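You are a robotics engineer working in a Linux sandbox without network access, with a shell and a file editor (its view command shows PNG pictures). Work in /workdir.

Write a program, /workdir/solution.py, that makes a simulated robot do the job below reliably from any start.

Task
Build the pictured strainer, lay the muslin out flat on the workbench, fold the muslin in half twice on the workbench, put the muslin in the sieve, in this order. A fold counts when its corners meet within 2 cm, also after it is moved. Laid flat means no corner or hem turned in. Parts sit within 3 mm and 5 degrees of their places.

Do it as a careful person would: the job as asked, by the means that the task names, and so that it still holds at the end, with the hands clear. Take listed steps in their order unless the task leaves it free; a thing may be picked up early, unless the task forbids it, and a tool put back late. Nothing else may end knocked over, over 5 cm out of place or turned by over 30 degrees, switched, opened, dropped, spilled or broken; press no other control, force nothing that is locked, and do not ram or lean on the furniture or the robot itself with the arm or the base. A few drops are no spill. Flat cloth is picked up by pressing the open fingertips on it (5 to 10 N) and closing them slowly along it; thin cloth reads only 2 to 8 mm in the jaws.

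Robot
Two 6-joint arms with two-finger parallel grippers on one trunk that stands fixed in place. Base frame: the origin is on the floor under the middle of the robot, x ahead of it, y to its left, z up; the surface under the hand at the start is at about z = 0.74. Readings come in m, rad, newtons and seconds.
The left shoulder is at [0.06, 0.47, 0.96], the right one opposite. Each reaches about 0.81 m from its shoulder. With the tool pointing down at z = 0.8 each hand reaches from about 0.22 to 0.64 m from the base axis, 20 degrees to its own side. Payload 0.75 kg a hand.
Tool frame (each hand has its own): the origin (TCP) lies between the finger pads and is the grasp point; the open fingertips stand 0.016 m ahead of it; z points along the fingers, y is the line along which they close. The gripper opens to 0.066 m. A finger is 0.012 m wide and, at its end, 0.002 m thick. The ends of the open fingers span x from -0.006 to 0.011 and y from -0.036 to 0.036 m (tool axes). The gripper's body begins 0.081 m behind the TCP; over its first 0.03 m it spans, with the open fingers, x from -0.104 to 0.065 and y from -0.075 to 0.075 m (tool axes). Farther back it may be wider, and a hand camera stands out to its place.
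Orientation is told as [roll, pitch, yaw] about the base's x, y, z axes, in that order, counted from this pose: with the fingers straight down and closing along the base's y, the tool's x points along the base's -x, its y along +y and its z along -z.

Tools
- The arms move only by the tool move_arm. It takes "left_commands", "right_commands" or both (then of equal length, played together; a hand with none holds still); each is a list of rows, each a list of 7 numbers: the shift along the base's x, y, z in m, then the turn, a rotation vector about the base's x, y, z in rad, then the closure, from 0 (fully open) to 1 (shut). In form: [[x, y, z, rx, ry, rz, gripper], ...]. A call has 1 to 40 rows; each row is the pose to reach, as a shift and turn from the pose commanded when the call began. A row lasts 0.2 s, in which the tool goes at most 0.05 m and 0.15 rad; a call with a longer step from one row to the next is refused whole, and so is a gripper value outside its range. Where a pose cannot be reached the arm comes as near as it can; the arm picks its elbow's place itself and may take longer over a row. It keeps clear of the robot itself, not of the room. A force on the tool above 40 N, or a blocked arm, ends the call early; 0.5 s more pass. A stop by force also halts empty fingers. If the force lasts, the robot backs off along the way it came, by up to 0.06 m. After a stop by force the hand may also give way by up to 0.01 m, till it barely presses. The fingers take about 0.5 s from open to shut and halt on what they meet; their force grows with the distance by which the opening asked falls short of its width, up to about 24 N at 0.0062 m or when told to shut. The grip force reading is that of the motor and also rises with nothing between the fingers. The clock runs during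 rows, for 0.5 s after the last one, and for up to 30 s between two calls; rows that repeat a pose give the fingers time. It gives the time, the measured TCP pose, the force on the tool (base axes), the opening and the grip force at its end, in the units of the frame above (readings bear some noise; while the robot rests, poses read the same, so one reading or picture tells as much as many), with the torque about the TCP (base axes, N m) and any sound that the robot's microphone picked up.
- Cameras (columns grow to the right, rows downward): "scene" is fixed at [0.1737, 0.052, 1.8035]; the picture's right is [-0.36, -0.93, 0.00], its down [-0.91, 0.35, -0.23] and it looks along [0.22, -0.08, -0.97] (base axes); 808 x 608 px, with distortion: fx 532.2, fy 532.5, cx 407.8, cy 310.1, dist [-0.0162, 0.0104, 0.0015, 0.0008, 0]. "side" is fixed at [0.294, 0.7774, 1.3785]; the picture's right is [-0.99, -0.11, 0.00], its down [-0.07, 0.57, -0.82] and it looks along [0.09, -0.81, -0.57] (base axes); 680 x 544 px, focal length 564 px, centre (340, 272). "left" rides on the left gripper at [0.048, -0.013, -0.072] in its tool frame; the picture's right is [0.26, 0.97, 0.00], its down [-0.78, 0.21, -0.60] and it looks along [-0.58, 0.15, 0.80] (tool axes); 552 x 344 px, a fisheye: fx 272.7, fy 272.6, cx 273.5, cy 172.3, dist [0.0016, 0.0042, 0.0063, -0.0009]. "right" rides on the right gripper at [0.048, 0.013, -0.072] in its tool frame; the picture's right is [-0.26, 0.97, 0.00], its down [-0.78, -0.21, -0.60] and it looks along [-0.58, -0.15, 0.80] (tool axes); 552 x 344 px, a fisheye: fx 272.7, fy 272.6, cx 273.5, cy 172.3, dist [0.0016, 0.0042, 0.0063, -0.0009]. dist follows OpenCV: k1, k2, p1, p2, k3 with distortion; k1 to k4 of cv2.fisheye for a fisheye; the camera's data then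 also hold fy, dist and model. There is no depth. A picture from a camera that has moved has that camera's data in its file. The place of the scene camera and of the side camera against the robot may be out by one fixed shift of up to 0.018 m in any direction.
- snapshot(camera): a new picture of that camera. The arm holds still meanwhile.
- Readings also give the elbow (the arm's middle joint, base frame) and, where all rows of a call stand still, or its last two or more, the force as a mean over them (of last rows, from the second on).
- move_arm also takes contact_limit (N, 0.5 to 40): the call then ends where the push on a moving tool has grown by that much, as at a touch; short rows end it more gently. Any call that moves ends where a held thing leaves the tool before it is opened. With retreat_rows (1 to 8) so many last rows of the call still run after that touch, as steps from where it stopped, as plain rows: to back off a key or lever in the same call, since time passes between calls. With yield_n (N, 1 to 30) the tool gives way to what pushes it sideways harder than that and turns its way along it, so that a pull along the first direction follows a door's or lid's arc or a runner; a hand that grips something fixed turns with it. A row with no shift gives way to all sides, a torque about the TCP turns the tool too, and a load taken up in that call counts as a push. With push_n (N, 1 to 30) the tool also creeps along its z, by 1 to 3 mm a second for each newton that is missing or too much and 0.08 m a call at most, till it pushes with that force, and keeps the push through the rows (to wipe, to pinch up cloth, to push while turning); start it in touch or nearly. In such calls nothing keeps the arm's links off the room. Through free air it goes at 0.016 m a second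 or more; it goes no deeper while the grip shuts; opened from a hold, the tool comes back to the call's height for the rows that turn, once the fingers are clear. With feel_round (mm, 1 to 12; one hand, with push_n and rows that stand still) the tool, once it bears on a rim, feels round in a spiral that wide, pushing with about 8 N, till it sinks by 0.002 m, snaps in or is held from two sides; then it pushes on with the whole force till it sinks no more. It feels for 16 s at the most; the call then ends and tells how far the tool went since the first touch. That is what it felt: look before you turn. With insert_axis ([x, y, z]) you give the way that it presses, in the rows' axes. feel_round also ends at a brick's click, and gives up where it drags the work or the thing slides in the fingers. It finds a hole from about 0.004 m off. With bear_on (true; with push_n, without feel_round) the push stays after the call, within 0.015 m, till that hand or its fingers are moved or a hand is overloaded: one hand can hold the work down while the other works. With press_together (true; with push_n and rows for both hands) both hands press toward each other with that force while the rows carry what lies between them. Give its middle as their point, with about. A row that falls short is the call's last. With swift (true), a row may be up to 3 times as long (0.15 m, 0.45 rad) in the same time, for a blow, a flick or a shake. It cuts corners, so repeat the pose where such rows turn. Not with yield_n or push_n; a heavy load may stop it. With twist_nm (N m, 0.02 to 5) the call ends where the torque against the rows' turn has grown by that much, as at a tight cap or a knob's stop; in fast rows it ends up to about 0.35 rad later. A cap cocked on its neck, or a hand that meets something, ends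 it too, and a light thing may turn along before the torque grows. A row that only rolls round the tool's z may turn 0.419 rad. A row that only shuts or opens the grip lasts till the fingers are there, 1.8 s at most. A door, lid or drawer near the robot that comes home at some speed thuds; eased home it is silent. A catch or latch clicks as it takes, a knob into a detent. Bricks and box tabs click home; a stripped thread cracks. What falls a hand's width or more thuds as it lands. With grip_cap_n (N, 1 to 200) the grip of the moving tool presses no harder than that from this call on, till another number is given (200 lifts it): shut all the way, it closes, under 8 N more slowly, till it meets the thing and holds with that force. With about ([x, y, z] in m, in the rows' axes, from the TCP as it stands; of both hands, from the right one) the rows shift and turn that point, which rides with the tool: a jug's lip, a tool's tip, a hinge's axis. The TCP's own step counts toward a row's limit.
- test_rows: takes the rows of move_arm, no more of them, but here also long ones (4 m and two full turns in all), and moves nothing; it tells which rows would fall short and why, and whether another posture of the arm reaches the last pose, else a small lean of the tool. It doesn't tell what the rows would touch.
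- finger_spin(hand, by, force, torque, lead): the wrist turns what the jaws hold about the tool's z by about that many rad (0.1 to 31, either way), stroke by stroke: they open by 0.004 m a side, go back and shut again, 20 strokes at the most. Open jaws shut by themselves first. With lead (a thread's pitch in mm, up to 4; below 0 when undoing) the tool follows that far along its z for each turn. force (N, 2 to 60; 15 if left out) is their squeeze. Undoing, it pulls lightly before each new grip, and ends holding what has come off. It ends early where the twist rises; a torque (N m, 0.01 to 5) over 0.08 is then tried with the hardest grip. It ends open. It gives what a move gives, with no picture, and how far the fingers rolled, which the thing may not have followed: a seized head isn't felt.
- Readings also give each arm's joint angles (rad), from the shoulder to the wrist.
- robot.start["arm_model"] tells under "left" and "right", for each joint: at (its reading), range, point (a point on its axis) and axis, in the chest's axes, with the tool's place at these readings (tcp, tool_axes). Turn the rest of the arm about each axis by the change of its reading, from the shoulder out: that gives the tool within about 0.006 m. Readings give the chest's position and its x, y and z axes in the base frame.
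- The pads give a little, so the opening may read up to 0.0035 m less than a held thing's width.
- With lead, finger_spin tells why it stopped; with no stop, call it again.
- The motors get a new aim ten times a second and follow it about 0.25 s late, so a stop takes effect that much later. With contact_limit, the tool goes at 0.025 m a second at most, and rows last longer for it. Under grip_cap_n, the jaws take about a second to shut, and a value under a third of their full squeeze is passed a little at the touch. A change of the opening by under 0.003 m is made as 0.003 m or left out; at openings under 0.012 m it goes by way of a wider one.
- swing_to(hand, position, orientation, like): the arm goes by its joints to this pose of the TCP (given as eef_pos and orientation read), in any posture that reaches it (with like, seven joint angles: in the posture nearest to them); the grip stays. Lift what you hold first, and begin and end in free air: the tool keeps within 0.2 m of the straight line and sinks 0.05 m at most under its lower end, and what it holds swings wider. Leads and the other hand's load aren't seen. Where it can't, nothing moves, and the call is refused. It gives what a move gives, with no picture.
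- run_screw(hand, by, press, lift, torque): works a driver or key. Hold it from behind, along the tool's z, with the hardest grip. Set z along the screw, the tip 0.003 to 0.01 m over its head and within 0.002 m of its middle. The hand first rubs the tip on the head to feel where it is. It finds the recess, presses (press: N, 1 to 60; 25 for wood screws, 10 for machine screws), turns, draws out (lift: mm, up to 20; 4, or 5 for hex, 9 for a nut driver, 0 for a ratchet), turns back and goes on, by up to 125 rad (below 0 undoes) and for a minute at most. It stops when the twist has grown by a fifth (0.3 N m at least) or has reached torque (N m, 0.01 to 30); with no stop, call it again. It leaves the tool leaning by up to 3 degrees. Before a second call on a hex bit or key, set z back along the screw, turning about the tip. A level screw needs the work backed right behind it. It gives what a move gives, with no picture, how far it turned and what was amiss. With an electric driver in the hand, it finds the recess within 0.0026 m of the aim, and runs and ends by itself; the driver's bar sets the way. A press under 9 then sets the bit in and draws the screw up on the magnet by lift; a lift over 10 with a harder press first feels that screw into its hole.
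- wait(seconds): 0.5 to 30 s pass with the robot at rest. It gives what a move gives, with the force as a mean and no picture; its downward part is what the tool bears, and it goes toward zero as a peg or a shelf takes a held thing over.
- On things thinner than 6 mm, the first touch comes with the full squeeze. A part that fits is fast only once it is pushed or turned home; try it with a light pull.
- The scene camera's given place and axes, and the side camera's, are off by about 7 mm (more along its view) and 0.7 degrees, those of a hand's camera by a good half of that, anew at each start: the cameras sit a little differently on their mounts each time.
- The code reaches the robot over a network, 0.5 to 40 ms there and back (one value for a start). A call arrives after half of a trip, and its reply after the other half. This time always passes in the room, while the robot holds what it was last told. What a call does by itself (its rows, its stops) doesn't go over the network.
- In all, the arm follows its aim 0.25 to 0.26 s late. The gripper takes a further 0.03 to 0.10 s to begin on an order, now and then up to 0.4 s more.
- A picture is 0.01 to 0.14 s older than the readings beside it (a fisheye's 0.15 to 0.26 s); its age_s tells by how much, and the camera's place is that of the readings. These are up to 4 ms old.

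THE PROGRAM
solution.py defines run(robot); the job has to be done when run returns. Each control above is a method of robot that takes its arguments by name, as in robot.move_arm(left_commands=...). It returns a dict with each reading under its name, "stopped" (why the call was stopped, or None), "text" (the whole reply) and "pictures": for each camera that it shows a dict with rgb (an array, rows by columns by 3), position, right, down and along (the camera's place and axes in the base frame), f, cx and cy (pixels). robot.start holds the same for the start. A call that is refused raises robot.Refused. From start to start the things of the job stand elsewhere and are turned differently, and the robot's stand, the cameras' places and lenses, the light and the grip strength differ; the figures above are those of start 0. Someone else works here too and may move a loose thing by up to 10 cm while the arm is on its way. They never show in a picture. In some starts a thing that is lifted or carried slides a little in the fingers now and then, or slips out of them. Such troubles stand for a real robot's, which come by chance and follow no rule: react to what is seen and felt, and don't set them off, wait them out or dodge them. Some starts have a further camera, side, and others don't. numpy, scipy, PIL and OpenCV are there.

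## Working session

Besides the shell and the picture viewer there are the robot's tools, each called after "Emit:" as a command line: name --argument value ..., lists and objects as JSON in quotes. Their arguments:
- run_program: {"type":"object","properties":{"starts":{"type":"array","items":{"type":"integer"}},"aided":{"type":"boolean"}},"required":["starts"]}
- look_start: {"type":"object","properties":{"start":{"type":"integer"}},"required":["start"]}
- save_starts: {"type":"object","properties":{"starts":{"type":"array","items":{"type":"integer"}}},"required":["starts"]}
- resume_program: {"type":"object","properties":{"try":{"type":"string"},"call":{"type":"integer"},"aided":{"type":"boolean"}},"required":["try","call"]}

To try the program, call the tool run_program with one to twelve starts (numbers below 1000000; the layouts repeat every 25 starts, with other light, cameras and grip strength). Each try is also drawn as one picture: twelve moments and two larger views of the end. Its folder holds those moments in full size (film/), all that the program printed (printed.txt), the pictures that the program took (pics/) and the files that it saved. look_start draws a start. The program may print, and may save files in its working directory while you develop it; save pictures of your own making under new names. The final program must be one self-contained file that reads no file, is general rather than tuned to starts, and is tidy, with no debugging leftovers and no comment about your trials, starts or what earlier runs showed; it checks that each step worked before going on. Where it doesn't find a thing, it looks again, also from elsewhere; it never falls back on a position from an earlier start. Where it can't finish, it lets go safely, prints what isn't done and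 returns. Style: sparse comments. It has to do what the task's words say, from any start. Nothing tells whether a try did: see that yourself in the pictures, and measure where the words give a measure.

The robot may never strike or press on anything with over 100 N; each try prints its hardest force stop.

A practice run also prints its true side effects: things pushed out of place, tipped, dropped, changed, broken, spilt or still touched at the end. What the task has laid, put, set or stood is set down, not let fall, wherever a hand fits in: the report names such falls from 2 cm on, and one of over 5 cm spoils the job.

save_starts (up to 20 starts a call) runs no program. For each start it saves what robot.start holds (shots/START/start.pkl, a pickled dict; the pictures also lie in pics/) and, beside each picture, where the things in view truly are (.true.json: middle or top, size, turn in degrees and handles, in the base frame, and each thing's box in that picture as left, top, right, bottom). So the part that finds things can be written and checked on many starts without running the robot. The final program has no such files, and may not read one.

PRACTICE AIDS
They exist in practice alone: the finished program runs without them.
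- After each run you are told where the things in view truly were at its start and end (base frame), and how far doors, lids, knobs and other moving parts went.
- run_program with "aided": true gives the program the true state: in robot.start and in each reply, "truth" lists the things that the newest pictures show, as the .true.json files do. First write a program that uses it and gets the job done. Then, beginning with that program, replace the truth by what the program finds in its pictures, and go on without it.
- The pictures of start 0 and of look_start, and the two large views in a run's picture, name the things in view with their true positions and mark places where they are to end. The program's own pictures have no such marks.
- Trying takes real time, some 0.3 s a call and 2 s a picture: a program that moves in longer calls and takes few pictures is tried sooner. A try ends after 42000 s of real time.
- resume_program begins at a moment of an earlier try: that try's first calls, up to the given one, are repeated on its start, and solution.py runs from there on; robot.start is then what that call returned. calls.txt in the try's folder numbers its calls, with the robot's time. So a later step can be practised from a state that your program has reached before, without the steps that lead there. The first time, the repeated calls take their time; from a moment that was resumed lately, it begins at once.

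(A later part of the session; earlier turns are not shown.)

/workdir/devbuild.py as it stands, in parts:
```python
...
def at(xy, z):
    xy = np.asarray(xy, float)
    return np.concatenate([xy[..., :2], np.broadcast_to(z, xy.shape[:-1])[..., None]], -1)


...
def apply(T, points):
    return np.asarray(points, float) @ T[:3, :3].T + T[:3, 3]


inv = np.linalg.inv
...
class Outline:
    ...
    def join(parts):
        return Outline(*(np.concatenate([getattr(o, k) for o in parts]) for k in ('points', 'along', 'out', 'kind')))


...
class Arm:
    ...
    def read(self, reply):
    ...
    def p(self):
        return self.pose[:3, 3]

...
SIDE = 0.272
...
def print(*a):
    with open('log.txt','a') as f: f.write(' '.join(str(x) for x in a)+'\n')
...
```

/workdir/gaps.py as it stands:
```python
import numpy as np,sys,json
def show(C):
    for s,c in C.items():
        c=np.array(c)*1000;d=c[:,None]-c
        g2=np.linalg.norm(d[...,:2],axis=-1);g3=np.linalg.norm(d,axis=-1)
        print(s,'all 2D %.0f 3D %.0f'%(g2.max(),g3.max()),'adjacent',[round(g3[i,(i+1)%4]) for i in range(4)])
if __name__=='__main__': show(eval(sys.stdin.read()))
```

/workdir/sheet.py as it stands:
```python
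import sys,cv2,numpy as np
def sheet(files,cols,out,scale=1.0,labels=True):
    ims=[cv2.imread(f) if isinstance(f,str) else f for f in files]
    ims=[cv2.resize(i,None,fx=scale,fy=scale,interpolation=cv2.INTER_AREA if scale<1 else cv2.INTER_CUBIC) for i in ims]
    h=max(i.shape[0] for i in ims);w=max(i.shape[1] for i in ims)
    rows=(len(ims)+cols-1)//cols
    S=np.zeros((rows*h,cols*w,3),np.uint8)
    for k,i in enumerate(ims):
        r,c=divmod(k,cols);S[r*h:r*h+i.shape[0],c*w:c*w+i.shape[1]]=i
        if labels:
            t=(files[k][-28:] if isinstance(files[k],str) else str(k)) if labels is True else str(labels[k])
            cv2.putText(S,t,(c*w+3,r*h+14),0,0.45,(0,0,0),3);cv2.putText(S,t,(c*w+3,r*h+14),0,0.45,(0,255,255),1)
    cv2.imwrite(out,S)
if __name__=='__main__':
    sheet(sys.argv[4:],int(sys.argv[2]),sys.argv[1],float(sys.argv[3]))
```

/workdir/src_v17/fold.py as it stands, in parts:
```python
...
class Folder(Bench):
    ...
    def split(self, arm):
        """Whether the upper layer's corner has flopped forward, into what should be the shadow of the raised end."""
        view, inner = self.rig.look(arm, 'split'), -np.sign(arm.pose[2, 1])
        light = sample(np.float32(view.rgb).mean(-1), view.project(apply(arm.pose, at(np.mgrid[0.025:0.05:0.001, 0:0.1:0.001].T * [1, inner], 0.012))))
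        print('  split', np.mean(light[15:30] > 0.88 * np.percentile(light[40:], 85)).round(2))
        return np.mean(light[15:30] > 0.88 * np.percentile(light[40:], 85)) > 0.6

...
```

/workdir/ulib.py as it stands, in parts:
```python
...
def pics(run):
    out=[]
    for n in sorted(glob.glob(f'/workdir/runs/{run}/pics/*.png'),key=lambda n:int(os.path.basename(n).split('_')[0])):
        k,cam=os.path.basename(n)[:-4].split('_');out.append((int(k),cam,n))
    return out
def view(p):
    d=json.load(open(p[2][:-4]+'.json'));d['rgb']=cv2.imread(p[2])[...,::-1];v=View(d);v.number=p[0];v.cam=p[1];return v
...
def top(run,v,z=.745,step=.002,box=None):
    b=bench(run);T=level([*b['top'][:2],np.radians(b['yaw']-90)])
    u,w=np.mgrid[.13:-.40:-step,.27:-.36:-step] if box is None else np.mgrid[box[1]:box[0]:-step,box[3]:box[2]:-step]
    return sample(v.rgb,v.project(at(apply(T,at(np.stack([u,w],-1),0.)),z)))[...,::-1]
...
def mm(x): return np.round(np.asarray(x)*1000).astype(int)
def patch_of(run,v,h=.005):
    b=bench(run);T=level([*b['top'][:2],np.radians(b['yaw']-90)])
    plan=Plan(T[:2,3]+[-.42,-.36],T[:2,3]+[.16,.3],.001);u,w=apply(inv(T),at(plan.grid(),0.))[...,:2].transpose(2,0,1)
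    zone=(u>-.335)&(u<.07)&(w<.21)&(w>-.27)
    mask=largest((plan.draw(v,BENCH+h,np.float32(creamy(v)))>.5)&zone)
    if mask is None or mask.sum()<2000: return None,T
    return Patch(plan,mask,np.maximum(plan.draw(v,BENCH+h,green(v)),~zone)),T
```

```bash
cd /workdir; cp solution.py final_v2.py; cat src/exp30.py mk.sh; for r in 084 085 086; do for d in runs/${r}_start*; do echo -n "${d#runs/0} $(( ${d##*start} % 25 )) "; grep -E -m1 "^built" $d/log.txt | cut -d' ' -f2 | tr '\n' ' '; grep -m1 "^RAW1" $d/log.txt | cut -d' ' -f2 | tr '\n' ' ';  grep "pinch B" $d/log.txt | awk '{printf "%s%s ",$2,$3}'; echo; done; done 2>/dev/null | sort -k2 -n
```

```text
def run(robot):
    global BOTH_LAYERS
    depth=(0.044,0.052)[start_no()%2]
    BOTH_LAYERS=[Pinch(-0.004,d,0.0007,12.0,least=0.0017) for d in (depth,depth+0.006)]
    job=Job(robot);quick(job);f=Folder(job);save_state(job,'built.pkl');print('built',round(job.rig.clock),depth);DEV['limit']=job.rig.clock+330
    f.withdraw();first=[]
    try:
        while job.rig.clock<DEV['limit']:
            try:
                corners,box=f.flatten(first);first=FOR_STRIP
                f.first_fold(corners,box);f.second_fold();dev_tips(f,'fold2');first=FOR_PACKET
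            except Slip as s:
                f.tolerance+=.001;f.put_down()
    except Exception as e: failed(e)
    print('DONE',round(job.rig.clock))
#!/bin/bash
cd /workdir; cat src/base.py src/edges.py src/arm.py src/reach.py src/parts.py src/calib.py $(ls src/cloth.py 2>/dev/null) src/job.py $(ls src/build.py src/fold.py 2>/dev/null) "$@" > solution.py; python3 -m py_compile solution.py
84_start150 0 239 437 B0r2.0 
86_start175 0 227 486 B0r2.9 
84_start151 1 239 392 B0r2.4 B0r4.6 
86_start176 1 466 576 B0r4.2 
85_start177 2 
84_start153 3 252 394 B0r8.5 B1r2.4 B0r3.1 
86_start178 3 228 343 B0r2.0 B0r2.0 B0r2.0 
84_start154 4 245 384 B0r2.4 
86_start179 4 244 369 B0r2.9 B0r2.2 
85_start180 5 246 516 B0r1.9 
84_start156 6 251 374 B0r1.9 B0r5.0 
86_start181 6 234 402 B0r3.0 
85_start182 7 242 715 B0r2.4 
85_start183 8 255 366 B0r4.5 
84_start159 9 257 440 B0r2.0 
86_start184 9 248 494 B0r2.3 B0r3.5 
85_start185 10 224 460 B0r2.2 
85_start186 11 228 452 B0r7.4 B1r7.0 B2r2.3 
85_start187 12 240 357 B0r2.9 
84_start163 13 213 447 B0r3.1 B0r3.2 
86_start188 13 251 364 B0r4.8 
85_start189 14 218 322 B0r7.5 B1r2.1 
84_start165 15 228 383 B0r2.0 B0r2.5 
86_start190 15 315 450 B0r4.3 
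84_start166 16 220 342 B0r2.2 
86_start191 16 223 493 B0r4.5 
85_start192 17 256 365 B0r2.0 B0r2.3 
85_start193 18 239 466 B0r2.0 
84_start169 19 239 320 B0r8.5 B1r7.6 B2r2.1 
86_start194 19 266 356 B0r3.6 B0r3.1 
85_start195 20 235 353 B0r5.0 
84_start172 22 252 388 B0r2.3 
86_start197 22 233 466 B0r2.5 
85_start198 23 237 747 B0r2.2 
84_start174 24 246 472 B0r7.4 B1r6.7 B2r2.2 B0r1.9 
86_start199 24 232 330 B0r9.1 B1r2.3 B0r1.9 
```

Emit:
run_program --starts '[212,213,214,215,216,217,218,219,220,221,222,223]'

```text
start 212: the program ran to its end; ended at 746 s after 507 calls; force stops 1, the hardest at 46 N; side effects: none; picture: runs/088_start212/film.png
truly, at the start (base frame, m): bamboo leg middle [0.353, 0.161, 0.81], turned 86.0 degrees; bamboo leg middle [0.348, 0.101, 0.81], turned 86.0 degrees; bamboo leg middle [0.344, 0.041, 0.81], turned 86.0 degrees; bamboo leg middle [0.339, -0.019, 0.81], turned 86.0 degrees; sieve middle [0.515, 0.276, 0.772], turned -7.0 degrees; muslin middle [0.388, -0.272, 0.76], its own corners [[0.469, -0.305, 0.743], [0.452, -0.231, 0.741], [0.343, -0.184, 0.741], [0.37, -0.362, 0.741]], 23% lying open; workbench top [0.589, -0.273, 0.74], turned 86.0 degrees; sieve top [0.515, 0.276, 0.772], turned 173.0 degrees; parts board middle [0.475, 0.121, 0.75], turned -94.0 degrees; drip stand middle [0.501, -0.001, 0.771], turned -94.0 degrees
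truly, at the end (base frame, m): bamboo leg middle [0.654, 0.126, 0.816], turned 139.0 degrees; bamboo leg middle [0.479, 0.145, 0.816], turned 90.0 degrees; bamboo leg middle [0.46, -0.031, 0.816], turned 71.0 degrees; bamboo leg middle [0.635, -0.049, 0.816], turned 61.0 degrees; sieve middle [0.558, 0.048, 0.883], turned -6.0 degrees; muslin middle [0.552, 0.037, 0.887], its own corners [[0.481, 0.092, 0.884], [0.479, 0.094, 0.885], [0.482, 0.089, 0.896], [0.491, 0.078, 0.884]], 26% lying open; workbench top [0.589, -0.273, 0.74], turned 86.0 degrees; sieve top [0.558, 0.048, 0.883], turned 84.0 degrees; basket middle [0.342, -0.626, 0.765], turned -94.0 degrees; parts board middle [0.475, 0.12, 0.75], turned -95.0 degrees; steel platter middle [0.517, -0.639, 0.752], turned -94.0 degrees; drip stand middle [0.557, 0.048, 0.771], turned -96.0 degrees; small balance middle [0.437, -0.849, 0.772], turned -94.0 degrees; yellow key middle [0.356, -0.892, 0.773], slid to -0.0 (shut 0.0, open 0.002)
truly, parts that move: yellow key slides from 0 (shut) to 2 (open) mm: -0 at the start, -0 to -0 on the way, -0 at the end

start 213: the program ran to its end; ended at 1059 s after 682 calls; force stops 0; side effects: none; picture: runs/088_start213/film.png
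truly, at the start (base frame, m): bamboo leg middle [0.296, 0.266, 0.81], turned 97.0 degrees; bamboo leg middle [0.303, 0.206, 0.81], turned 97.0 degrees; bamboo leg middle [0.31, 0.147, 0.81], turned 97.0 degrees; bamboo leg middle [0.317, 0.087, 0.81], turned 97.0 degrees; sieve middle [0.535, 0.38, 0.772], turned 8.0 degrees; muslin middle [0.517, -0.193, 0.76], its own corners [[0.613, -0.18, 0.748], [0.549, -0.131, 0.741], [0.449, -0.156, 0.741], [0.525, -0.291, 0.741]], 21% lying open; workbench top [0.611, -0.116, 0.74], turned 97.0 degrees; sieve top [0.535, 0.38, 0.772], turned -172.0 degrees; drip stand middle [0.472, 0.135, 0.771], turned -83.0 degrees; parts board middle [0.424, 0.25, 0.75], turned -83.0 degrees
truly, at the end (base frame, m): bamboo leg middle [0.567, 0.061, 0.816], turned 158.0 degrees; bamboo leg middle [0.547, 0.236, 0.816], turned 98.0 degrees; bamboo leg middle [0.372, 0.216, 0.816], turned 105.0 degrees; bamboo leg middle [0.392, 0.041, 0.816], turned 89.0 degrees; sieve middle [0.47, 0.138, 0.883], turned 6.0 degrees; muslin middle [0.482, 0.137, 0.886], its own corners [[0.405, 0.185, 0.889], [0.402, 0.176, 0.886], [0.4, 0.171, 0.895], [0.403, 0.178, 0.884]], 27% lying open; workbench top [0.611, -0.116, 0.74], turned 97.0 degrees; sieve top [0.47, 0.138, 0.883], turned 96.0 degrees; basket middle [0.435, -0.508, 0.765], turned -83.0 degrees; parts board middle [0.424, 0.25, 0.75], turned -83.0 degrees; steel platter middle [0.609, -0.488, 0.752], turned -83.0 degrees; drip stand middle [0.469, 0.138, 0.771], turned -83.0 degrees; small balance middle [0.571, -0.709, 0.772], turned -83.0 degrees; yellow key middle [0.499, -0.768, 0.773], slid to -0.0 (shut 0.0, open 0.002)
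truly, parts that move: yellow key slides from 0 (shut) to 2 (open) mm: -0 at the start, -0 to -0 on the way, -0 at the end

start 214: the program ran to its end; ended at 756 s after 486 calls; force stops 0; side effects: none; picture: runs/088_start214/film.png
truly, at the start (base frame, m): bamboo leg middle [0.344, 0.343, 0.81], turned 90.0 degrees; bamboo leg middle [0.344, 0.283, 0.81], turned 90.0 degrees; bamboo leg middle [0.345, 0.223, 0.81], turned 90.0 degrees; bamboo leg middle [0.345, 0.163, 0.81], turned 90.0 degrees; sieve middle [0.554, 0.442, 0.772], turned 98.0 degrees; muslin middle [0.503, -0.109, 0.758], its own corners [[0.584, -0.113, 0.741], [0.537, -0.061, 0.741], [0.456, -0.097, 0.741], [0.51, -0.166, 0.741]], 20% lying open; workbench top [0.616, -0.069, 0.74], turned 90.0 degrees; sieve top [0.554, 0.442, 0.772], turned -82.0 degrees; drip stand middle [0.505, 0.195, 0.771], turned -90.0 degrees; parts board middle [0.469, 0.314, 0.75], turned -90.0 degrees; basket middle [0.4, -0.441, 0.765], turned -90.0 degrees
truly, at the end (base frame, m): bamboo leg middle [0.589, 0.11, 0.816], turned 139.0 degrees; bamboo leg middle [0.589, 0.286, 0.816], turned 109.0 degrees; bamboo leg middle [0.413, 0.286, 0.816], turned 105.0 degrees; bamboo leg middle [0.414, 0.11, 0.816], turned 92.0 degrees; sieve middle [0.502, 0.198, 0.883], turned 90.0 degrees; muslin middle [0.503, 0.195, 0.886], its own corners [[0.445, 0.25, 0.893], [0.429, 0.252, 0.884], [0.434, 0.259, 0.884], [0.442, 0.262, 0.886]], 27% lying open; workbench top [0.616, -0.069, 0.74], turned 90.0 degrees; sieve top [0.502, 0.198, 0.883], turned 90.0 degrees; basket middle [0.4, -0.441, 0.765], turned -90.0 degrees; parts board middle [0.469, 0.314, 0.75], turned -90.0 degrees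; steel platter middle [0.575, -0.44, 0.752], turned -90.0 degrees; drip stand middle [0.501, 0.198, 0.771], turned -90.0 degrees; small balance middle [0.514, -0.655, 0.772], turned -90.0 degrees; yellow key middle [0.436, -0.706, 0.773], slid to -0.0 (shut 0.0, open 0.002)
truly, parts that move: yellow key slides from 0 (shut) to 2 (open) mm: -0 at the start, -0 to -0 on the way, -0 at the end

start 215: the program ran to its end; ended at 453 s after 281 calls; force stops 0; side effects: muslin on the floor; picture: runs/088_start215/film.png
truly, at the start (base frame, m): bamboo leg middle [0.337, 0.137, 0.81], turned 93.0 degrees; bamboo leg middle [0.34, 0.077, 0.81], turned 93.0 degrees; bamboo leg middle [0.343, 0.018, 0.81], turned 93.0 degrees; bamboo leg middle [0.345, -0.042, 0.81], turned 93.0 degrees; sieve middle [0.522, 0.253, 0.772], turned 98.0 degrees; muslin middle [0.522, -0.311, 0.764], its own corners [[0.613, -0.333, 0.741], [0.562, -0.274, 0.741], [0.469, -0.23, 0.785], [0.526, -0.384, 0.741]], 23% lying open; workbench top [0.624, -0.265, 0.74], turned 93.0 degrees; sieve top [0.522, 0.253, 0.772], turned -82.0 degrees; parts board middle [0.463, 0.113, 0.75], turned -87.0 degrees; drip stand middle [0.504, -0.005, 0.771], turned -87.0 degrees; basket middle [0.422, -0.645, 0.765], turned -87.0 degrees; steel platter middle [0.597, -0.637, 0.752], turned -87.0 degrees; leaflet middle [0.766, 0.065, 0.873], turned -88.0 degrees
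truly, at the end (base frame, m): bamboo leg middle [0.634, 0.139, 0.816], turned 152.0 degrees; bamboo leg middle [0.458, 0.13, 0.816], turned 100.0 degrees; bamboo leg middle [0.467, -0.046, 0.816], turned 80.0 degrees; bamboo leg middle [0.643, -0.037, 0.816], turned 70.0 degrees; sieve middle [0.551, 0.046, 0.883], turned 93.0 degrees; muslin middle [0.291, -0.337, 0.009], its own corners [[0.299, -0.17, 0.001], [0.306, -0.262, 0.008], [0.286, -0.496, 0.002], [0.327, -0.375, 0.03]], 34% lying open; workbench top [0.624, -0.265, 0.74], turned 93.0 degrees; sieve top [0.551, 0.046, 0.883], turned 93.0 degrees; folded yellow t-shirt middle [0.452, 0.564, 0.769], turned -86.0 degrees; basket middle [0.422, -0.645, 0.765], turned -87.0 degrees; folded yellow t-shirt middle [0.469, 0.57, 0.749], turned -89.0 degrees
truly, parts that move: yellow key slides from 0 (shut) to 2 (open) mm: -0 at the start, -0 to -0 on the way, -0 at the end
Not done: laying the muslin out flat, folding it in half twice, putting it in the sieve (the muslin is not on the free part of the bench).

start 216: the program ran to its end; ended at 797 s after 502 calls; force stops 1, the hardest at 57 N; side effects: none; picture: runs/088_start216/film.png
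truly, at the start (base frame, m): bamboo leg middle [0.328, 0.351, 0.81], turned 93.0 degrees; bamboo leg middle [0.33, 0.291, 0.81], turned 93.0 degrees; bamboo leg middle [0.333, 0.231, 0.81], turned 93.0 degrees; bamboo leg middle [0.336, 0.171, 0.81], turned 93.0 degrees; sieve middle [0.512, 0.465, 0.772], turned -10.0 degrees; muslin middle [0.499, -0.123, 0.759], its own corners [[0.584, -0.092, 0.748], [0.516, -0.046, 0.741], [0.424, -0.097, 0.773], [0.525, -0.211, 0.74]], 21% lying open; workbench top [0.615, -0.052, 0.74], turned 93.0 degrees; sieve top [0.512, 0.465, 0.772], turned 170.0 degrees; drip stand middle [0.494, 0.208, 0.771], turned -87.0 degrees; parts board middle [0.454, 0.326, 0.75], turned -87.0 degrees; leaflet middle [0.778, 0.183, 0.873], turned -90.0 degrees; basket middle [0.412, -0.431, 0.765], turned -87.0 degrees
truly, at the end (base frame, m): bamboo leg middle [0.585, 0.123, 0.816], turned 145.0 degrees; bamboo leg middle [0.402, 0.291, 0.816], turned 100.0 degrees; bamboo leg middle [0.409, 0.116, 0.816], turned 87.0 degrees; bamboo leg middle [0.578, 0.299, 0.816], turned 120.0 degrees; sieve middle [0.494, 0.207, 0.883], turned 3.0 degrees; muslin middle [0.488, 0.205, 0.888], its own corners [[0.428, 0.276, 0.888], [0.429, 0.27, 0.894], [0.427, 0.265, 0.891], [0.437, 0.258, 0.884]], 26% lying open; workbench top [0.615, -0.052, 0.74], turned 93.0 degrees; sieve top [0.494, 0.207, 0.883], turned 93.0 degrees; basket middle [0.412, -0.431, 0.765], turned -87.0 degrees; parts board middle [0.454, 0.326, 0.75], turned -88.0 degrees; steel platter middle [0.587, -0.424, 0.752], turned -87.0 degrees; drip stand middle [0.493, 0.207, 0.771], turned -88.0 degrees; small balance middle [0.533, -0.641, 0.772], turned -87.0 degrees; yellow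 key middle [0.458, -0.695, 0.773], slid to -0.0 (shut 0.0, open 0.002)
truly, parts that move: yellow key slides from 0 (shut) to 2 (open) mm: -0 at the start, -0 to -0 on the way, -0 at the end

start 217: the program ran to its end; ended at 616 s after 397 calls; force stops 0; side effects: none; picture: runs/088_start217/film.png
truly, at the start (base frame, m): bamboo leg middle [0.315, 0.262, 0.81], turned 96.0 degrees; bamboo leg middle [0.322, 0.202, 0.81], turned 96.0 degrees; bamboo leg middle [0.328, 0.142, 0.81], turned 96.0 degrees; bamboo leg middle [0.335, 0.083, 0.81], turned 96.0 degrees; sieve middle [0.464, 0.369, 0.772], turned -84.0 degrees; muslin middle [0.534, -0.186, 0.759], its own corners [[0.626, -0.159, 0.745], [0.562, -0.109, 0.741], [0.444, -0.139, 0.742], [0.547, -0.252, 0.741]], 24% lying open; workbench top [0.629, -0.12, 0.74], turned 96.0 degrees; sieve top [0.464, 0.369, 0.772], turned 96.0 degrees; parts board middle [0.442, 0.246, 0.75], turned -84.0 degrees; drip stand middle [0.491, 0.131, 0.771], turned -84.0 degrees
truly, at the end (base frame, m): bamboo leg middle [0.58, 0.056, 0.816], turned 154.0 degrees; bamboo leg middle [0.386, 0.214, 0.816], turned 102.0 degrees; bamboo leg middle [0.404, 0.038, 0.816], turned 84.0 degrees; bamboo leg middle [0.561, 0.231, 0.816], turned 113.0 degrees; sieve middle [0.484, 0.135, 0.883], turned -84.0 degrees; muslin middle [0.48, 0.128, 0.887], its own corners [[0.408, 0.185, 0.885], [0.406, 0.176, 0.899], [0.405, 0.182, 0.89], [0.413, 0.188, 0.885]], 26% lying open; workbench top [0.629, -0.12, 0.74], turned 96.0 degrees; sieve top [0.484, 0.135, 0.883], turned 96.0 degrees; basket middle [0.453, -0.513, 0.765], turned -84.0 degrees; parts board middle [0.443, 0.246, 0.75], turned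 -84.0 degrees; steel platter middle [0.627, -0.493, 0.752], turned -84.0 degrees; drip stand middle [0.483, 0.135, 0.771], turned -84.0 degrees; small balance middle [0.588, -0.714, 0.772], turned -84.0 degrees; yellow key middle [0.516, -0.772, 0.773], slid to -0.0 (shut 0.0, open 0.002)
truly, parts that move: yellow key slides from 0 (shut) to 2 (open) mm: -0 at the start, -0 to -0 on the way, -0 at the end

start 218: the program ran to its end; ended at 1945 s after 1174 calls; force stops 0; side effects: none; picture: runs/088_start218/film.png
truly, at the start (base frame, m): bamboo leg middle [0.305, 0.212, 0.81], turned 92.0 degrees; bamboo leg middle [0.308, 0.152, 0.81], turned 92.0 degrees; bamboo leg middle [0.311, 0.092, 0.81], turned 92.0 degrees; bamboo leg middle [0.313, 0.032, 0.81], turned 92.0 degrees; sieve middle [0.461, 0.309, 0.772], turned -88.0 degrees; muslin middle [0.503, -0.208, 0.759], its own corners [[0.592, -0.267, 0.741], [0.567, -0.175, 0.741], [0.454, -0.118, 0.742], [0.482, -0.303, 0.741]], 27% lying open; workbench top [0.592, -0.191, 0.74], turned 92.0 degrees; sieve top [0.461, 0.309, 0.772], turned 92.0 degrees; drip stand middle [0.472, 0.069, 0.771], turned -88.0 degrees; parts board middle [0.432, 0.188, 0.75], turned -88.0 degrees
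truly, at the end (base frame, m): bamboo leg middle [0.604, 0.221, 0.816], turned 96.0 degrees; bamboo leg middle [0.428, 0.218, 0.816], turned 97.0 degrees; bamboo leg middle [0.431, 0.042, 0.816], turned 79.0 degrees; bamboo leg middle [0.607, 0.045, 0.816], turned 69.0 degrees; sieve middle [0.518, 0.131, 0.883], turned -89.0 degrees; muslin middle [0.52, 0.116, 0.888], its own corners [[0.442, 0.178, 0.884], [0.465, 0.177, 0.896], [0.457, 0.17, 0.886], [0.474, 0.177, 0.885]], 28% lying open; workbench top [0.592, -0.191, 0.74], turned 92.0 degrees; sieve top [0.518, 0.131, 0.883], turned 91.0 degrees; basket middle [0.389, -0.57, 0.765], turned -88.0 degrees; parts board middle [0.432, 0.188, 0.75], turned -88.0 degrees; steel platter middle [0.564, -0.562, 0.752], turned -88.0 degrees; drip stand middle [0.518, 0.131, 0.771], turned -89.0 degrees; small balance middle [0.511, -0.78, 0.772], turned -88.0 degrees; yellow key middle [0.435, -0.833, 0.773], slid to -0.0 (shut 0.0, open 0.002)
truly, parts that move: yellow key slides from 0 (shut) to 2 (open) mm: -0 at the start, -0 to -0 on the way, -0 at the end

start 219: the program ran to its end; ended at 807 s after 503 calls; force stops 0; side effects: none; picture: runs/088_start219/film.png
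truly, at the start (base frame, m): bamboo leg middle [0.32, 0.198, 0.81], turned 91.0 degrees; bamboo leg middle [0.322, 0.138, 0.81], turned 91.0 degrees; bamboo leg middle [0.323, 0.078, 0.81], turned 91.0 degrees; bamboo leg middle [0.325, 0.018, 0.81], turned 91.0 degrees; sieve middle [0.454, 0.321, 0.772], turned 2.0 degrees; muslin middle [0.422, -0.214, 0.755], its own corners [[0.539, -0.203, 0.743], [0.473, -0.141, 0.741], [0.364, -0.128, 0.744], [0.36, -0.345, 0.742]], 37% lying open; workbench top [0.6, -0.21, 0.74], turned 91.0 degrees; sieve top [0.454, 0.321, 0.772], turned -178.0 degrees; drip stand middle [0.484, 0.052, 0.771], turned -89.0 degrees; parts board middle [0.446, 0.171, 0.75], turned -89.0 degrees
truly, at the end (base frame, m): bamboo leg middle [0.62, 0.196, 0.816], turned 148.0 degrees; bamboo leg middle [0.444, 0.197, 0.816], turned 96.0 degrees; bamboo leg middle [0.443, 0.021, 0.816], turned 76.0 degrees; bamboo leg middle [0.619, 0.019, 0.816], turned 68.0 degrees; sieve middle [0.532, 0.108, 0.883], turned 0.0 degrees; muslin middle [0.525, 0.111, 0.886], its own corners [[0.456, 0.164, 0.896], [0.47, 0.161, 0.884], [0.462, 0.177, 0.893], [0.462, 0.174, 0.893]], 26% lying open; workbench top [0.6, -0.21, 0.74], turned 91.0 degrees; sieve top [0.532, 0.108, 0.883], turned 90.0 degrees; basket middle [0.39, -0.586, 0.765], turned -89.0 degrees; steel platter middle [0.565, -0.581, 0.752], turned -89.0 degrees; parts board middle [0.453, 0.18, 0.75], turned -87.0 degrees; drip stand middle [0.531, 0.108, 0.771], turned -90.0 degrees; small balance middle [0.507, -0.798, 0.772], turned -89.0 degrees; yellow key middle [0.431, -0.85, 0.773], slid to -0.0 (shut 0.0, open 0.002)
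truly, parts that move: yellow key slides from 0 (shut) to 2 (open) mm: -0 at the start, -0 to -0 on the way, -0 at the end

start 220: the program ran to its end; ended at 495 s after 365 calls; force stops 0; side effects: none; picture: runs/088_start220/film.png
truly, at the start (base frame, m): bamboo leg middle [0.342, 0.341, 0.81], turned 88.0 degrees; bamboo leg middle [0.34, 0.281, 0.81], turned 88.0 degrees; bamboo leg middle [0.337, 0.221, 0.81], turned 88.0 degrees; bamboo leg middle [0.335, 0.161, 0.81], turned 88.0 degrees; sieve middle [0.52, 0.44, 0.772], turned -18.0 degrees; muslin middle [0.433, -0.11, 0.761], its own corners [[0.531, -0.112, 0.741], [0.467, -0.068, 0.741], [0.349, -0.044, 0.741], [0.49, -0.167, 0.743]], 24% lying open; workbench top [0.594, -0.085, 0.74], turned 88.0 degrees; sieve top [0.52, 0.44, 0.772], turned 162.0 degrees; drip stand middle [0.496, 0.184, 0.771], turned -92.0 degrees; parts board middle [0.466, 0.306, 0.75], turned -92.0 degrees; basket middle [0.36, -0.445, 0.765], turned -92.0 degrees; steel platter middle [0.535, -0.453, 0.752], turned -92.0 degrees
truly, at the end (base frame, m): bamboo leg middle [0.581, 0.094, 0.816], turned 135.0 degrees; bamboo leg middle [0.591, 0.27, 0.816], turned 101.0 degrees; bamboo leg middle [0.415, 0.279, 0.816], turned 101.0 degrees; bamboo leg middle [0.405, 0.103, 0.816], turned 87.0 degrees; sieve middle [0.499, 0.186, 0.883], turned -3.0 degrees; muslin middle [0.498, 0.18, 0.886], its own corners [[0.432, 0.236, 0.896], [0.442, 0.249, 0.885], [0.442, 0.252, 0.886], [0.438, 0.25, 0.895]], 27% lying open; workbench top [0.594, -0.085, 0.74], turned 88.0 degrees; sieve top [0.499, 0.186, 0.883], turned 87.0 degrees; basket middle [0.36, -0.445, 0.765], turned -92.0 degrees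; parts board middle [0.466, 0.306, 0.75], turned -92.0 degrees; steel platter middle [0.535, -0.453, 0.752], turned -92.0 degrees; drip stand middle [0.498, 0.187, 0.771], turned -93.0 degrees; small balance middle [0.463, -0.665, 0.772], turned -92.0 degrees; yellow key middle [0.383, -0.712, 0.773], slid to -0.0 (shut 0.0, open 0.002)
truly, parts that move: yellow key slides from 0 (shut) to 2 (open) mm: -0 at the start, -0 to -0 on the way, -0 at the end

start 221: the program ran to its end; ended at 1086 s after 791 calls; force stops 2, the hardest at 52 N; side effects: none; picture: runs/088_start221/film.png
truly, at the start (base frame, m): bamboo leg middle [0.302, 0.255, 0.81], turned 93.0 degrees; bamboo leg middle [0.305, 0.195, 0.81], turned 93.0 degrees; bamboo leg middle [0.308, 0.135, 0.81], turned 93.0 degrees; bamboo leg middle [0.311, 0.075, 0.81], turned 93.0 degrees; sieve middle [0.5, 0.386, 0.772], turned 174.0 degrees; muslin middle [0.452, -0.169, 0.762], its own corners [[0.538, -0.221, 0.745], [0.503, -0.106, 0.741], [0.405, -0.084, 0.743], [0.436, -0.254, 0.741]], 22% lying open; workbench top [0.591, -0.147, 0.74], turned 93.0 degrees; sieve top [0.5, 0.386, 0.772], turned -6.0 degrees; drip stand middle [0.469, 0.113, 0.771], turned -87.0 degrees; parts board middle [0.428, 0.231, 0.75], turned -87.0 degrees
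truly, at the end (base frame, m): bamboo leg middle [0.554, 0.03, 0.816], turned 152.0 degrees; bamboo leg middle [0.372, 0.2, 0.816], turned 99.0 degrees; bamboo leg middle [0.378, 0.024, 0.816], turned 80.0 degrees; bamboo leg middle [0.548, 0.206, 0.816], turned 114.0 degrees; sieve middle [0.463, 0.115, 0.883], turned -178.0 degrees; muslin middle [0.449, 0.116, 0.888], its own corners [[0.377, 0.168, 0.9], [0.377, 0.17, 0.888], [0.395, 0.16, 0.885], [0.378, 0.146, 0.891]], 26% lying open; workbench top [0.591, -0.147, 0.74], turned 93.0 degrees; sieve top [0.463, 0.115, 0.883], turned 92.0 degrees; basket middle [0.39, -0.527, 0.765], turned -87.0 degrees; parts board middle [0.428, 0.231, 0.75], turned -87.0 degrees; steel platter middle [0.565, -0.518, 0.752], turned -87.0 degrees; drip stand middle [0.463, 0.115, 0.771], turned -88.0 degrees; small balance middle [0.513, -0.736, 0.772], turned -87.0 degrees; yellow key middle [0.437, -0.79, 0.773], slid to -0.0 (shut 0.0, open 0.002)
truly, parts that move: yellow key slides from 0 (shut) to 2 (open) mm: -0 at the start, -0 to -0 on the way, -0 at the end

start 222: the program ran to its end; ended at 555 s after 407 calls; force stops 0; side effects: none; picture: runs/088_start222/film.png
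truly, at the start (base frame, m): bamboo leg middle [0.358, 0.191, 0.81], turned 84.0 degrees; bamboo leg middle [0.352, 0.132, 0.81], turned 84.0 degrees; bamboo leg middle [0.346, 0.072, 0.81], turned 84.0 degrees; bamboo leg middle [0.341, 0.012, 0.81], turned 84.0 degrees; sieve middle [0.584, 0.283, 0.772], turned 8.0 degrees; muslin middle [0.471, -0.278, 0.754], its own corners [[0.582, -0.273, 0.742], [0.529, -0.184, 0.741], [0.399, -0.197, 0.742], [0.41, -0.406, 0.741]], 36% lying open; workbench top [0.585, -0.248, 0.74], turned 84.0 degrees; sieve top [0.584, 0.283, 0.772], turned -172.0 degrees; drip stand middle [0.503, 0.027, 0.771], turned -96.0 degrees; parts board middle [0.48, 0.149, 0.75], turned -96.0 degrees; basket middle [0.331, -0.595, 0.765], turned -96.0 degrees
truly, at the end (base frame, m): bamboo leg middle [0.655, 0.155, 0.816], turned 138.0 degrees; bamboo leg middle [0.48, 0.175, 0.816], turned 91.0 degrees; bamboo leg middle [0.46, 0.0, 0.816], turned 72.0 degrees; bamboo leg middle [0.635, -0.02, 0.816], turned 61.0 degrees; sieve middle [0.558, 0.078, 0.883], turned -6.0 degrees; muslin middle [0.567, 0.073, 0.886], its own corners [[0.496, 0.128, 0.894], [0.501, 0.134, 0.884], [0.505, 0.137, 0.889], [0.498, 0.134, 0.89]], 27% lying open; workbench top [0.585, -0.248, 0.74], turned 84.0 degrees; sieve top [0.558, 0.078, 0.883], turned 84.0 degrees; basket middle [0.331, -0.595, 0.765], turned -96.0 degrees; parts board middle [0.48, 0.149, 0.75], turned -96.0 degrees; steel platter middle [0.506, -0.612, 0.752], turned -96.0 degrees; drip stand middle [0.557, 0.078, 0.771], turned -97.0 degrees; small balance middle [0.422, -0.82, 0.772], turned -96.0 degrees; yellow key middle [0.339, -0.862, 0.773], slid to -0.0 (shut 0.0, open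 0.002)
truly, parts that move: yellow key slides from 0 (shut) to 2 (open) mm: -0 at the start, -0 to -0 on the way, -0 at the end

start 223: the program ran to its end; ended at 523 s after 325 calls; force stops 0; side effects: none; picture: runs/088_start223/film.png
truly, at the start (base frame, m): bamboo leg middle [0.321, 0.281, 0.81], turned 97.0 degrees; bamboo leg middle [0.328, 0.222, 0.81], turned 97.0 degrees; bamboo leg middle [0.335, 0.162, 0.81], turned 97.0 degrees; bamboo leg middle [0.342, 0.102, 0.81], turned 97.0 degrees; sieve middle [0.47, 0.389, 0.772], turned -83.0 degrees; muslin middle [0.503, -0.126, 0.76], its own corners [[0.583, -0.156, 0.741], [0.558, -0.115, 0.741], [0.44, -0.078, 0.743], [0.501, -0.203, 0.741]], 23% lying open; workbench top [0.636, -0.1, 0.74], turned 97.0 degrees; sieve top [0.47, 0.389, 0.772], turned 97.0 degrees; drip stand middle [0.497, 0.151, 0.771], turned -83.0 degrees; parts board middle [0.449, 0.266, 0.75], turned -83.0 degrees
truly, at the end (base frame, m): bamboo leg middle [0.593, 0.076, 0.816], turned 152.0 degrees; bamboo leg middle [0.572, 0.25, 0.816], turned 105.0 degrees; bamboo leg middle [0.397, 0.229, 0.816], turned 106.0 degrees; bamboo leg middle [0.419, 0.054, 0.816], turned 88.0 degrees; sieve middle [0.496, 0.152, 0.883], turned -83.0 degrees; muslin middle [0.495, 0.151, 0.886], its own corners [[0.428, 0.205, 0.892], [0.419, 0.207, 0.884], [0.423, 0.208, 0.887], [0.427, 0.212, 0.889]], 26% lying open; workbench top [0.636, -0.1, 0.74], turned 97.0 degrees; sieve top [0.496, 0.152, 0.883], turned 97.0 degrees; basket middle [0.46, -0.493, 0.765], turned -83.0 degrees; parts board middle [0.449, 0.266, 0.75], turned -83.0 degrees; steel platter middle [0.634, -0.473, 0.752], turned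 -83.0 degrees; drip stand middle [0.495, 0.152, 0.771], turned -83.0 degrees; small balance middle [0.596, -0.694, 0.772], turned -83.0 degrees; yellow key middle [0.524, -0.752, 0.773], slid to -0.0 (shut 0.0, open 0.002)
truly, parts that move: yellow key slides from 0 (shut) to 2 (open) mm: -0 at the start, -0 to -0 on the way, -0 at the end
```

```bash
cd /workdir; cat > c088.txt <<'EOF'
{212:[[0.481, 0.092, 0.884], [0.479, 0.094, 0.885], [0.482, 0.089, 0.896], [0.491, 0.078, 0.884]],
213:[[0.405, 0.185, 0.889], [0.402, 0.176, 0.886], [0.4, 0.171, 0.895], [0.403, 0.178, 0.884]],
214:[[0.445, 0.25, 0.893], [0.429, 0.252, 0.884], [0.434, 0.259, 0.884], [0.442, 0.262, 0.886]],
216:[[0.428, 0.276, 0.888], [0.429, 0.27, 0.894], [0.427, 0.265, 0.891], [0.437, 0.258, 0.884]],
217:[[0.408, 0.185, 0.885], [0.406, 0.176, 0.899], [0.405, 0.182, 0.89], [0.413, 0.188, 0.885]],
218:[[0.442, 0.178, 0.884], [0.465, 0.177, 0.896], [0.457, 0.17, 0.886], [0.474, 0.177, 0.885]],
219:[[0.456, 0.164, 0.896], [0.47, 0.161, 0.884], [0.462, 0.177, 0.893], [0.462, 0.174, 0.893]],
220:[[0.432, 0.236, 0.896], [0.442, 0.249, 0.885], [0.442, 0.252, 0.886], [0.438, 0.25, 0.895]],
221:[[0.377, 0.168, 0.9], [0.377, 0.17, 0.888], [0.395, 0.16, 0.885], [0.378, 0.146, 0.891]],
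222:[[0.496, 0.128, 0.894], [0.501, 0.134, 0.884], [0.505, 0.137, 0.889], [0.498, 0.134, 0.89]],
223:[[0.428, 0.205, 0.892], [0.419, 0.207, 0.884], [0.423, 0.208, 0.887], [0.427, 0.212, 0.889]]}
EOF
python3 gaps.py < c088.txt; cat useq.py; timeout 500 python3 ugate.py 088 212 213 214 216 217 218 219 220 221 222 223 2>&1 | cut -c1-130
```

```text
212 all 2D 20 3D 20 adjacent [3, 12, 19, 17]
213 all 2D 15 3D 16 adjacent [10, 10, 13, 9]
214 all 2D 16 3D 18 adjacent [18, 9, 9, 14]
216 all 2D 20 3D 21 adjacent [9, 6, 14, 21]
217 all 2D 14 3D 20 adjacent [17, 11, 11, 6]
218 all 2D 32 3D 32 adjacent [26, 15, 18, 32]
219 all 2D 18 3D 20 adjacent [19, 20, 3, 12]
220 all 2D 19 3D 21 adjacent [20, 3, 10, 15]
221 all 2D 24 3D 25 adjacent [12, 21, 23, 24]
222 all 2D 13 3D 14 adjacent [13, 7, 8, 7]
223 all 2D 9 3D 12 adjacent [12, 5, 6, 8]
from ulib import *
ims=[];L=[]
for r in sys.argv[2:]:
    r=f'{sys.argv[1]}_start{r}';last=None
    for p in pics(r):
        if p[1]=='scene' and p[0]>185:
            i=top(r,view(p),.745,.004,(-.38,.08,-.27,.25))
            if last is None or (np.abs(cv2.blur(i,(3,3)).astype(int)-cv2.blur(last,(3,3))).max(-1)>40).sum()>30: ims.append(i);L.append(f'{r[-2:]}:{p[0]}')
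            last=i
print(len(ims));sheet(ims,15,'v/a.png',1,L)
212 
 S261 [ -7 -22 -3  5][3 0 0 2] REJ  P346 [ 6 -11 -5  1][14 0 0 0] REJ 
 S451 [-3 -3 -5 4][3 9 3 1]  P510 [-3 -4 -6 -7][0 0 0 0]
213 
 S308 [3 4 2 1][9 0 1 0] REJ 
 S419 [ 0 2 3 -5][ 0 11 0 1]  P504 [ 0 -1 -2 -11][0 1 1 0] REJ 
 S635 [2 0 3 2][1 1 0 1]  P692 [-5 -2 -1 3][1 0 0 0]
214 
 S360 [ 5 -9 8 10][0 0 0 0] REJ 
 S426 [ 2 2 6 -7][0 0 0 1]  P494 [ 3 -2 -1 3][5 0 0 0]
216 
 S384 [-11 -13  3 -5][ 1 0 0 12] REJ 
 S455 [-5 -8 2 5][0 0 0 5]  P516 [-3 -4 -2 -3][4 0 0 0]
217 
 S340 [-3 -2 -3 3][0 0 2 5]  P401 [-3 -7 -5 -3][0 0 0 4]
218 
 S339 [ 5 -2 -3 -14][4 5 0 0] REJ 
 S417 [-1 -6 -2 9][14 7 0 0] REJ 
 S492 [ 0  5 -2 -10][ 6 13 0 0] REJ 
 S694 [-4 -2 -3 2][0 0 0 0]  P825 [ 19 -11 -1  3][14 0 0 8] REJ 
 S1129 [-8 -4 3 5][3 8 6 0]  P1186 [ -7 -10  5  8][ 0 0 0 14] REJ
219 
 S266 [ 0 -8  1 -10][0 1 0 0] REJ 
 S324 [ -1 -2 -1 -16][0 5 0 0] REJ 
 S395 [ -1 -10  3 -2][0 2 0 3] REJ 
 S452 [-2 2 2 4][0 2 0 0]  P514 [ 3 -3 -3 -2][2 0 0 0]
220 
 S283 [-8 -1 -2 5][2 8 0 4]  P368 [-2 -7 -4 1][3 2 0 1]
221 
 S274 [-5 0 -1 3][0 0 0 0]  P441 [34 -7 -1 11][29 0 1 7] REJ 
 S509 [-8 3 -1 2][4 7 3 0]  P575 [15 -5 -2 -1][15 0 0 0] REJ 
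 S736 [-6 1 4 -1][7 0 2 3]  P793 [-7 -4 -2 -2][1 0 0 1]
222 
 S280 [-4 -1 1 2][0 0 0 5]  P394 [ 0 -2 -2 0][3 0 0 0]
223 
 S275 [3 4 1 1][1 2 0 1]  P334 [-3 -5 -1 4][1 0 0 0]
```

```bash
cd /workdir; cat > t129.py <<'EOF'
import re,glob,numpy as np
def vs(l): return [np.array(list(map(float,x.split()))) for x in re.findall(r'\[([^\]]*)\]',l)]
def rel(l,ang):
    v=vs(l);p=np.array([[0,0],v[1],v[2],v[3]]);d=np.array([np.cos(ang),np.sin(ang)]);return p@d,p@[-d[1],d[0]],v[4]
f=lambda x:' '.join('%3d'%round(k) for k in x)
for d in sorted(glob.glob('runs/08[3-6]_start*')):
    try: L=open(d+'/log.txt').read().split('\n')
    except: continue
    S={}
    for l in L:
        w=l.split()
        if not w: continue
        S[w[0]]=l
        if w[0]=='END':
            st=vs(S['stance']);lo=vs(S['low']);sc=np.array(vs(S['scooped']))
            a,b,z=rel(S['FOLD2'],0);ea,eb,ez=rel(l,-.785);uz=vs(S['UP'])[4]
            print(d[6:8],d[-3:],'%.2f'%st[0][1],f(st[1][:2]),'|F2',f(a[1:]),'|lo',f(lo[1]),'|x',f(sc[:,0]),'y',f(sc[:,1]),'z',f(sc[:,2]),'|up',f(uz[0]-uz[1:]),'|end',f(ea[1:]),S['scooped'].split()[1])
EOF
python3 t129.py; python3 useq.py 088 215
```

```text
83 127 0.94   7  24 |F2   2  -3   0 |lo -11 -19  -7 |x -11 -16  -7  -5 y   1   0   1  -4 z -36 -38 -40 -36 |up   4  -2  -2 |end   2   0   5 2.7
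83 133 0.66  14  25 |F2  -9  -3  -2 |lo -17 -16  -1 |x -13   2   2  -2 y   1   1  -1  -3 z -27 -27 -20 -30 |up -13 -10 -11 |end -11  -6  -8 2.5
83 139 0.94   9  24 |F2 -13 -28 -23 |lo   2 -28   2 |x -25 -23 -13  -5 y   7  10  -3  -2 z -13 -33 -43 -35 |up  -6 -30 -31 |end  -7 -30 -28 2.0
83 142 0.87  11  26 |F2  -5  -7  -2 |lo  -5 -14  -8 |x -25   1   2   7 y   7   1   0  -1 z -26 -34 -36 -21 |up -232 -231 -231 |end -153 -156 -150 2.1
83 146 0.52  13  18 |F2  -2  -2   2 |lo -23 -22  -7 |x  11   8   6  12 y   2   1   1  -2 z -17 -24 -30 -21 |up  -1  -3  -2 |end  -4  -4   1 3.2
83 148 0.94  11  24 |F2   0  -2   5 |lo -23 -25 -15 |x   0  -6  -6  -5 y   6   6   6   1 z -37 -46 -47 -40 |up   0   1   4 |end   0   3   9 2.7
84 150 0.52  18  17 |F2   3  12   6 |lo -24 -20 -18 |x   8   5   1   6 y   7   8   3   1 z -11 -32 -37 -37 |up  -9  -7 -11 |end   3  12  11 4.1
84 151 0.87   7  26 |F2  -1   4   4 |lo -11 -31 -14 |x  -4  -8 -19 -14 y   4   1   2  -1 z -31 -35 -35 -34 |up  -2   6   2 |end   0   4   6 2.4
84 153 0.87   7  26 |F2   2   2   8 |lo -12 -29 -14 |x  -5  -8 -15  -7 y   1  -3  -2  -5 z -38 -36 -41 -31 |up  -1   3   0 |end   4   5  11 2.7
84 153 0.87   7  26 |F2   4   2   8 |lo -29 -19  -3 |x  -1  -5  -9  -7 y   2   2   1  -4 z -39 -39 -43 -32 |up   2   3   2 |end   3   4  15 3.1
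84 156 0.80  14  27 |F2   0  14   2 |lo -16 -13 -16 |x  -9 -15 -15  -3 y   8   8   5   2 z -39 -44 -26 -40 |up   4   8  -7 |end   1  14   4 2.7
84 163 0.59  18  21 |F2   2  -1   1 |lo -13 -24 -20 |x   7   5   8   9 y   1   1   1  -3 z  -9 -21 -23 -21 |up  -6  -9  -8 |end  -4  -6  -3 2.9
84 163 0.59  18  21 |F2  11   2  12 |lo -19 -25 -10 |x   1 -13   4   1 y   1   0  -1  -2 z -10 -28 -29 -24 |up   1 -13  -7 |end   6  -1  11 2.7
84 166 0.94   9  24 |F2  -2  -6   0 |lo -23 -24  -5 |x  -2  -6  -2  -6 y   4   4   4  -1 z -36 -42 -45 -41 |up  -1  -6  -1 |end   1  -1   6 2.5
85 180 0.59  18  21 |F2   2   2  11 |lo -24 -27 -11 |x   9  10   9   7 y   1  -2  -4  -5 z -16 -20 -20 -23 |up  -1  -2  -1 |end   1   1   6 3.7
85 182 0.73  12  28 |F2  -1   8   1 |lo -21 -16  -7 |x  -4   3  -4   1 y   1   0   0  -5 z -36 -32 -32 -39 |up  -5  -3  -5 |end   1   4   3 2.8
85 183 0.66  12  25 |F2   1  14  -3 |lo -16 -24 -16 |x   1  -6  -7   7 y   1  -2  -1  -3 z -26 -31 -17 -29 |up   1  10  -8 |end   1  14  -1 2.7
85 185 0.52  15  17 |F2  -1   8   2 |lo -23 -14  -4 |x  11  11   5  17 y   3   3   3   2 z -10 -14  -7 -13 |up  -2   7  -6 |end  -2   8   1 2.9
85 187 0.59  14  21 |F2  -3  11   8 |lo -16 -26 -18 |x  -1   9   8   9 y   3   0   0  -1 z  -5 -33 -20 -29 |up -23 -14 -20 |end -18  -6 -11 3.1
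85 189 0.94   7  24 |F2  -7  55   5 |lo  -8 -17  -9 |x -20   2 -26   2 y   4  -2  -6   0 z -28 -41  17 -32 |up -24  44 -17 |end -20  55  -5 2.2
85 195 0.66  14  25 |F2  -3   7   6 |lo -26 -23  -9 |x   4   2  -3  -2 y   1   0  -2  -3 z -26 -35 -34 -34 |up  -4   3   1 |end   0   7   7 2.8
85 198 0.94  11  24 |F2  -4  13  12 |lo -11 -21 -13 |x  -7   2 -12  -1 y   6   4   0   2 z -36 -37 -43 -26 |up  -5   4   5 |end   0  10  14 2.2
86 175 0.52  18  17 |F2   1   1   2 |lo -15  -8 -21 |x   4   9  11  12 y   8   8   6   5 z  -1 -12 -18 -18 |up  -9 -12 -14 |end  -5  -5  -6 2.9
86 176 0.87   7  26 |F2  -2  -2   2 |lo -14 -23 -16 |x  -8  -5  -9  -6 y   4   4   4   1 z -19 -40 -42 -39 |up -10  -9 -10 |end -19 -18 -12 2.7
86 179 0.94  11  24 |F2  -8  14   2 |lo  -1 -24 -18 |x -12  10  -4   4 y   4   1   1  -3 z -20 -39 -27 -38 |up -28 -10 -23 |end -24  -3 -16 5.4
86 181 0.80  14  27 |F2  -5  -3  -2 |lo -16 -18 -10 |x  -8  -3  -3   1 y   2   0  -3  -3 z -33 -36 -38 -34 |up  -7  -9 -10 |end  -3   1   2 2.6
86 188 0.59  19  22 |F2  -2  -2   3 |lo -12 -22 -16 |x  -1   1   1   1 y   0   0   0  -2 z  -9 -18 -25 -23 |up  -5  -8  -7 |end  -1  -4   1 2.5
86 190 0.80  14  27 |F2  -5   7   3 |lo -23 -18 -11 |x -11  -7 -22 -18 y   4   2   4  -2 z -32 -39 -31 -36 |up  -5  12   3 |end  -2  12   6 2.4
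86 191 0.94   9  24 |F2  10   5   6 |lo -26 -16  -3 |x  -3 -11  -8  -8 y   4   3  -4  -3 z -42 -32 -45 -42 |up  12   0   1 |end  11   6   7 3.8
86 194 0.80  14  27 |F2   0  16  -1 |lo -19 -27  -4 |x   5   7  -7  10 y  -3  -4  -9  -8 z -26 -35 -27 -38 |up  -7   9 -11 |end  -1  18   1 6.2
86 197 0.59  18  21 |F2  -3  -1  -1 |lo -20 -29 -15 |x   6   4   5   9 y   0  -1  -1  -2 z  -9 -22 -22 -21 |up  -5  -5  -8 |end  -4  -2  -1 2.7
86 199 0.66  17  25 |F2   1   2   2 |lo -24 -26  -3 |x -10 -14  -8  -2 y   0   0  -6  -6 z -32 -37 -38 -33 |up   1  -4  -6 |end   1   3   4 3.4
12
```

View /workdir/v/a.png

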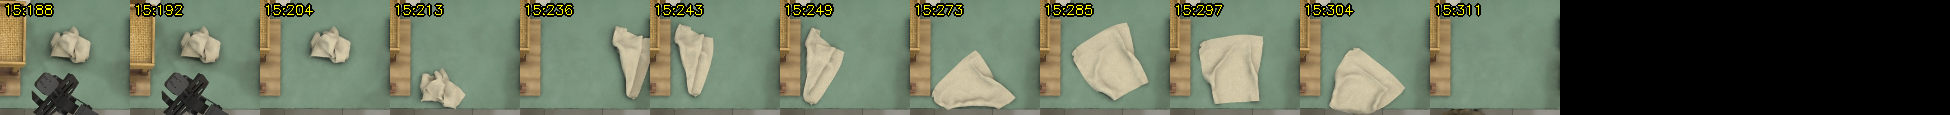

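```bash
cd /workdir; cat > t130.py <<'EOF'
from ulib import *
r='088_start215';P={p[0]:p for p in pics(r)}
sheet([top(r,view(P[k]),.745,.0013,(-.48,.08,-.27,.25)) for k in (285,297,304,311)],4,'v/a.png',1,['285','297','304','311'])
for k in (285,297,304):
    q,T=patch_of(r,view(P[k]));print(k,q.area/SIDE**2,mm(apply(inv(T),at(q.middle,0.))))
EOF
python3 t130.py; sed -n 296,312p runs/088_start215/calls.txt | cut -c1-160; head -3 runs/088_start215/calls.txt; tail -22 runs/088_start215/calls.txt | cut -c1-100; ls runs/088_start215/film
```

```text
285 0.7894274437716262 [-167  -31    0]
297 0.7970642301038061 [-188    2    0]
304 0.6191338667820069 [-244   -4    0]
1 2.4 s swing_to
2 4.1 s swing_to
3 4.1 s snapshot
260 408.6 s move_arm
261 409.9 s move_arm
262 413.0 s move_arm
263 413.1 s snapshot
264 417.0 s move_arm
265 418.3 s move_arm
266 423.5 s move_arm
267 424.4 s move_arm
268 425.8 s move_arm
269 428.4 s move_arm
270 428.4 s snapshot
271 432.5 s move_arm
272 433.9 s move_arm
273 439.1 s move_arm
274 440.2 s move_arm
275 441.5 s move_arm
276 443.9 s move_arm
277 444.0 s snapshot
278 446.6 s move_arm
279 446.6 s snapshot
280 449.6 s move_arm
281 452.7 s move_arm
00_0s.png
01_36s.png
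02_76s.png
03_101s.png
04_149s.png
05_202s.png
06_228s.png
07_278s.png
08_343s.png
09_388s.png
10_413s.png
11_453s.png
```

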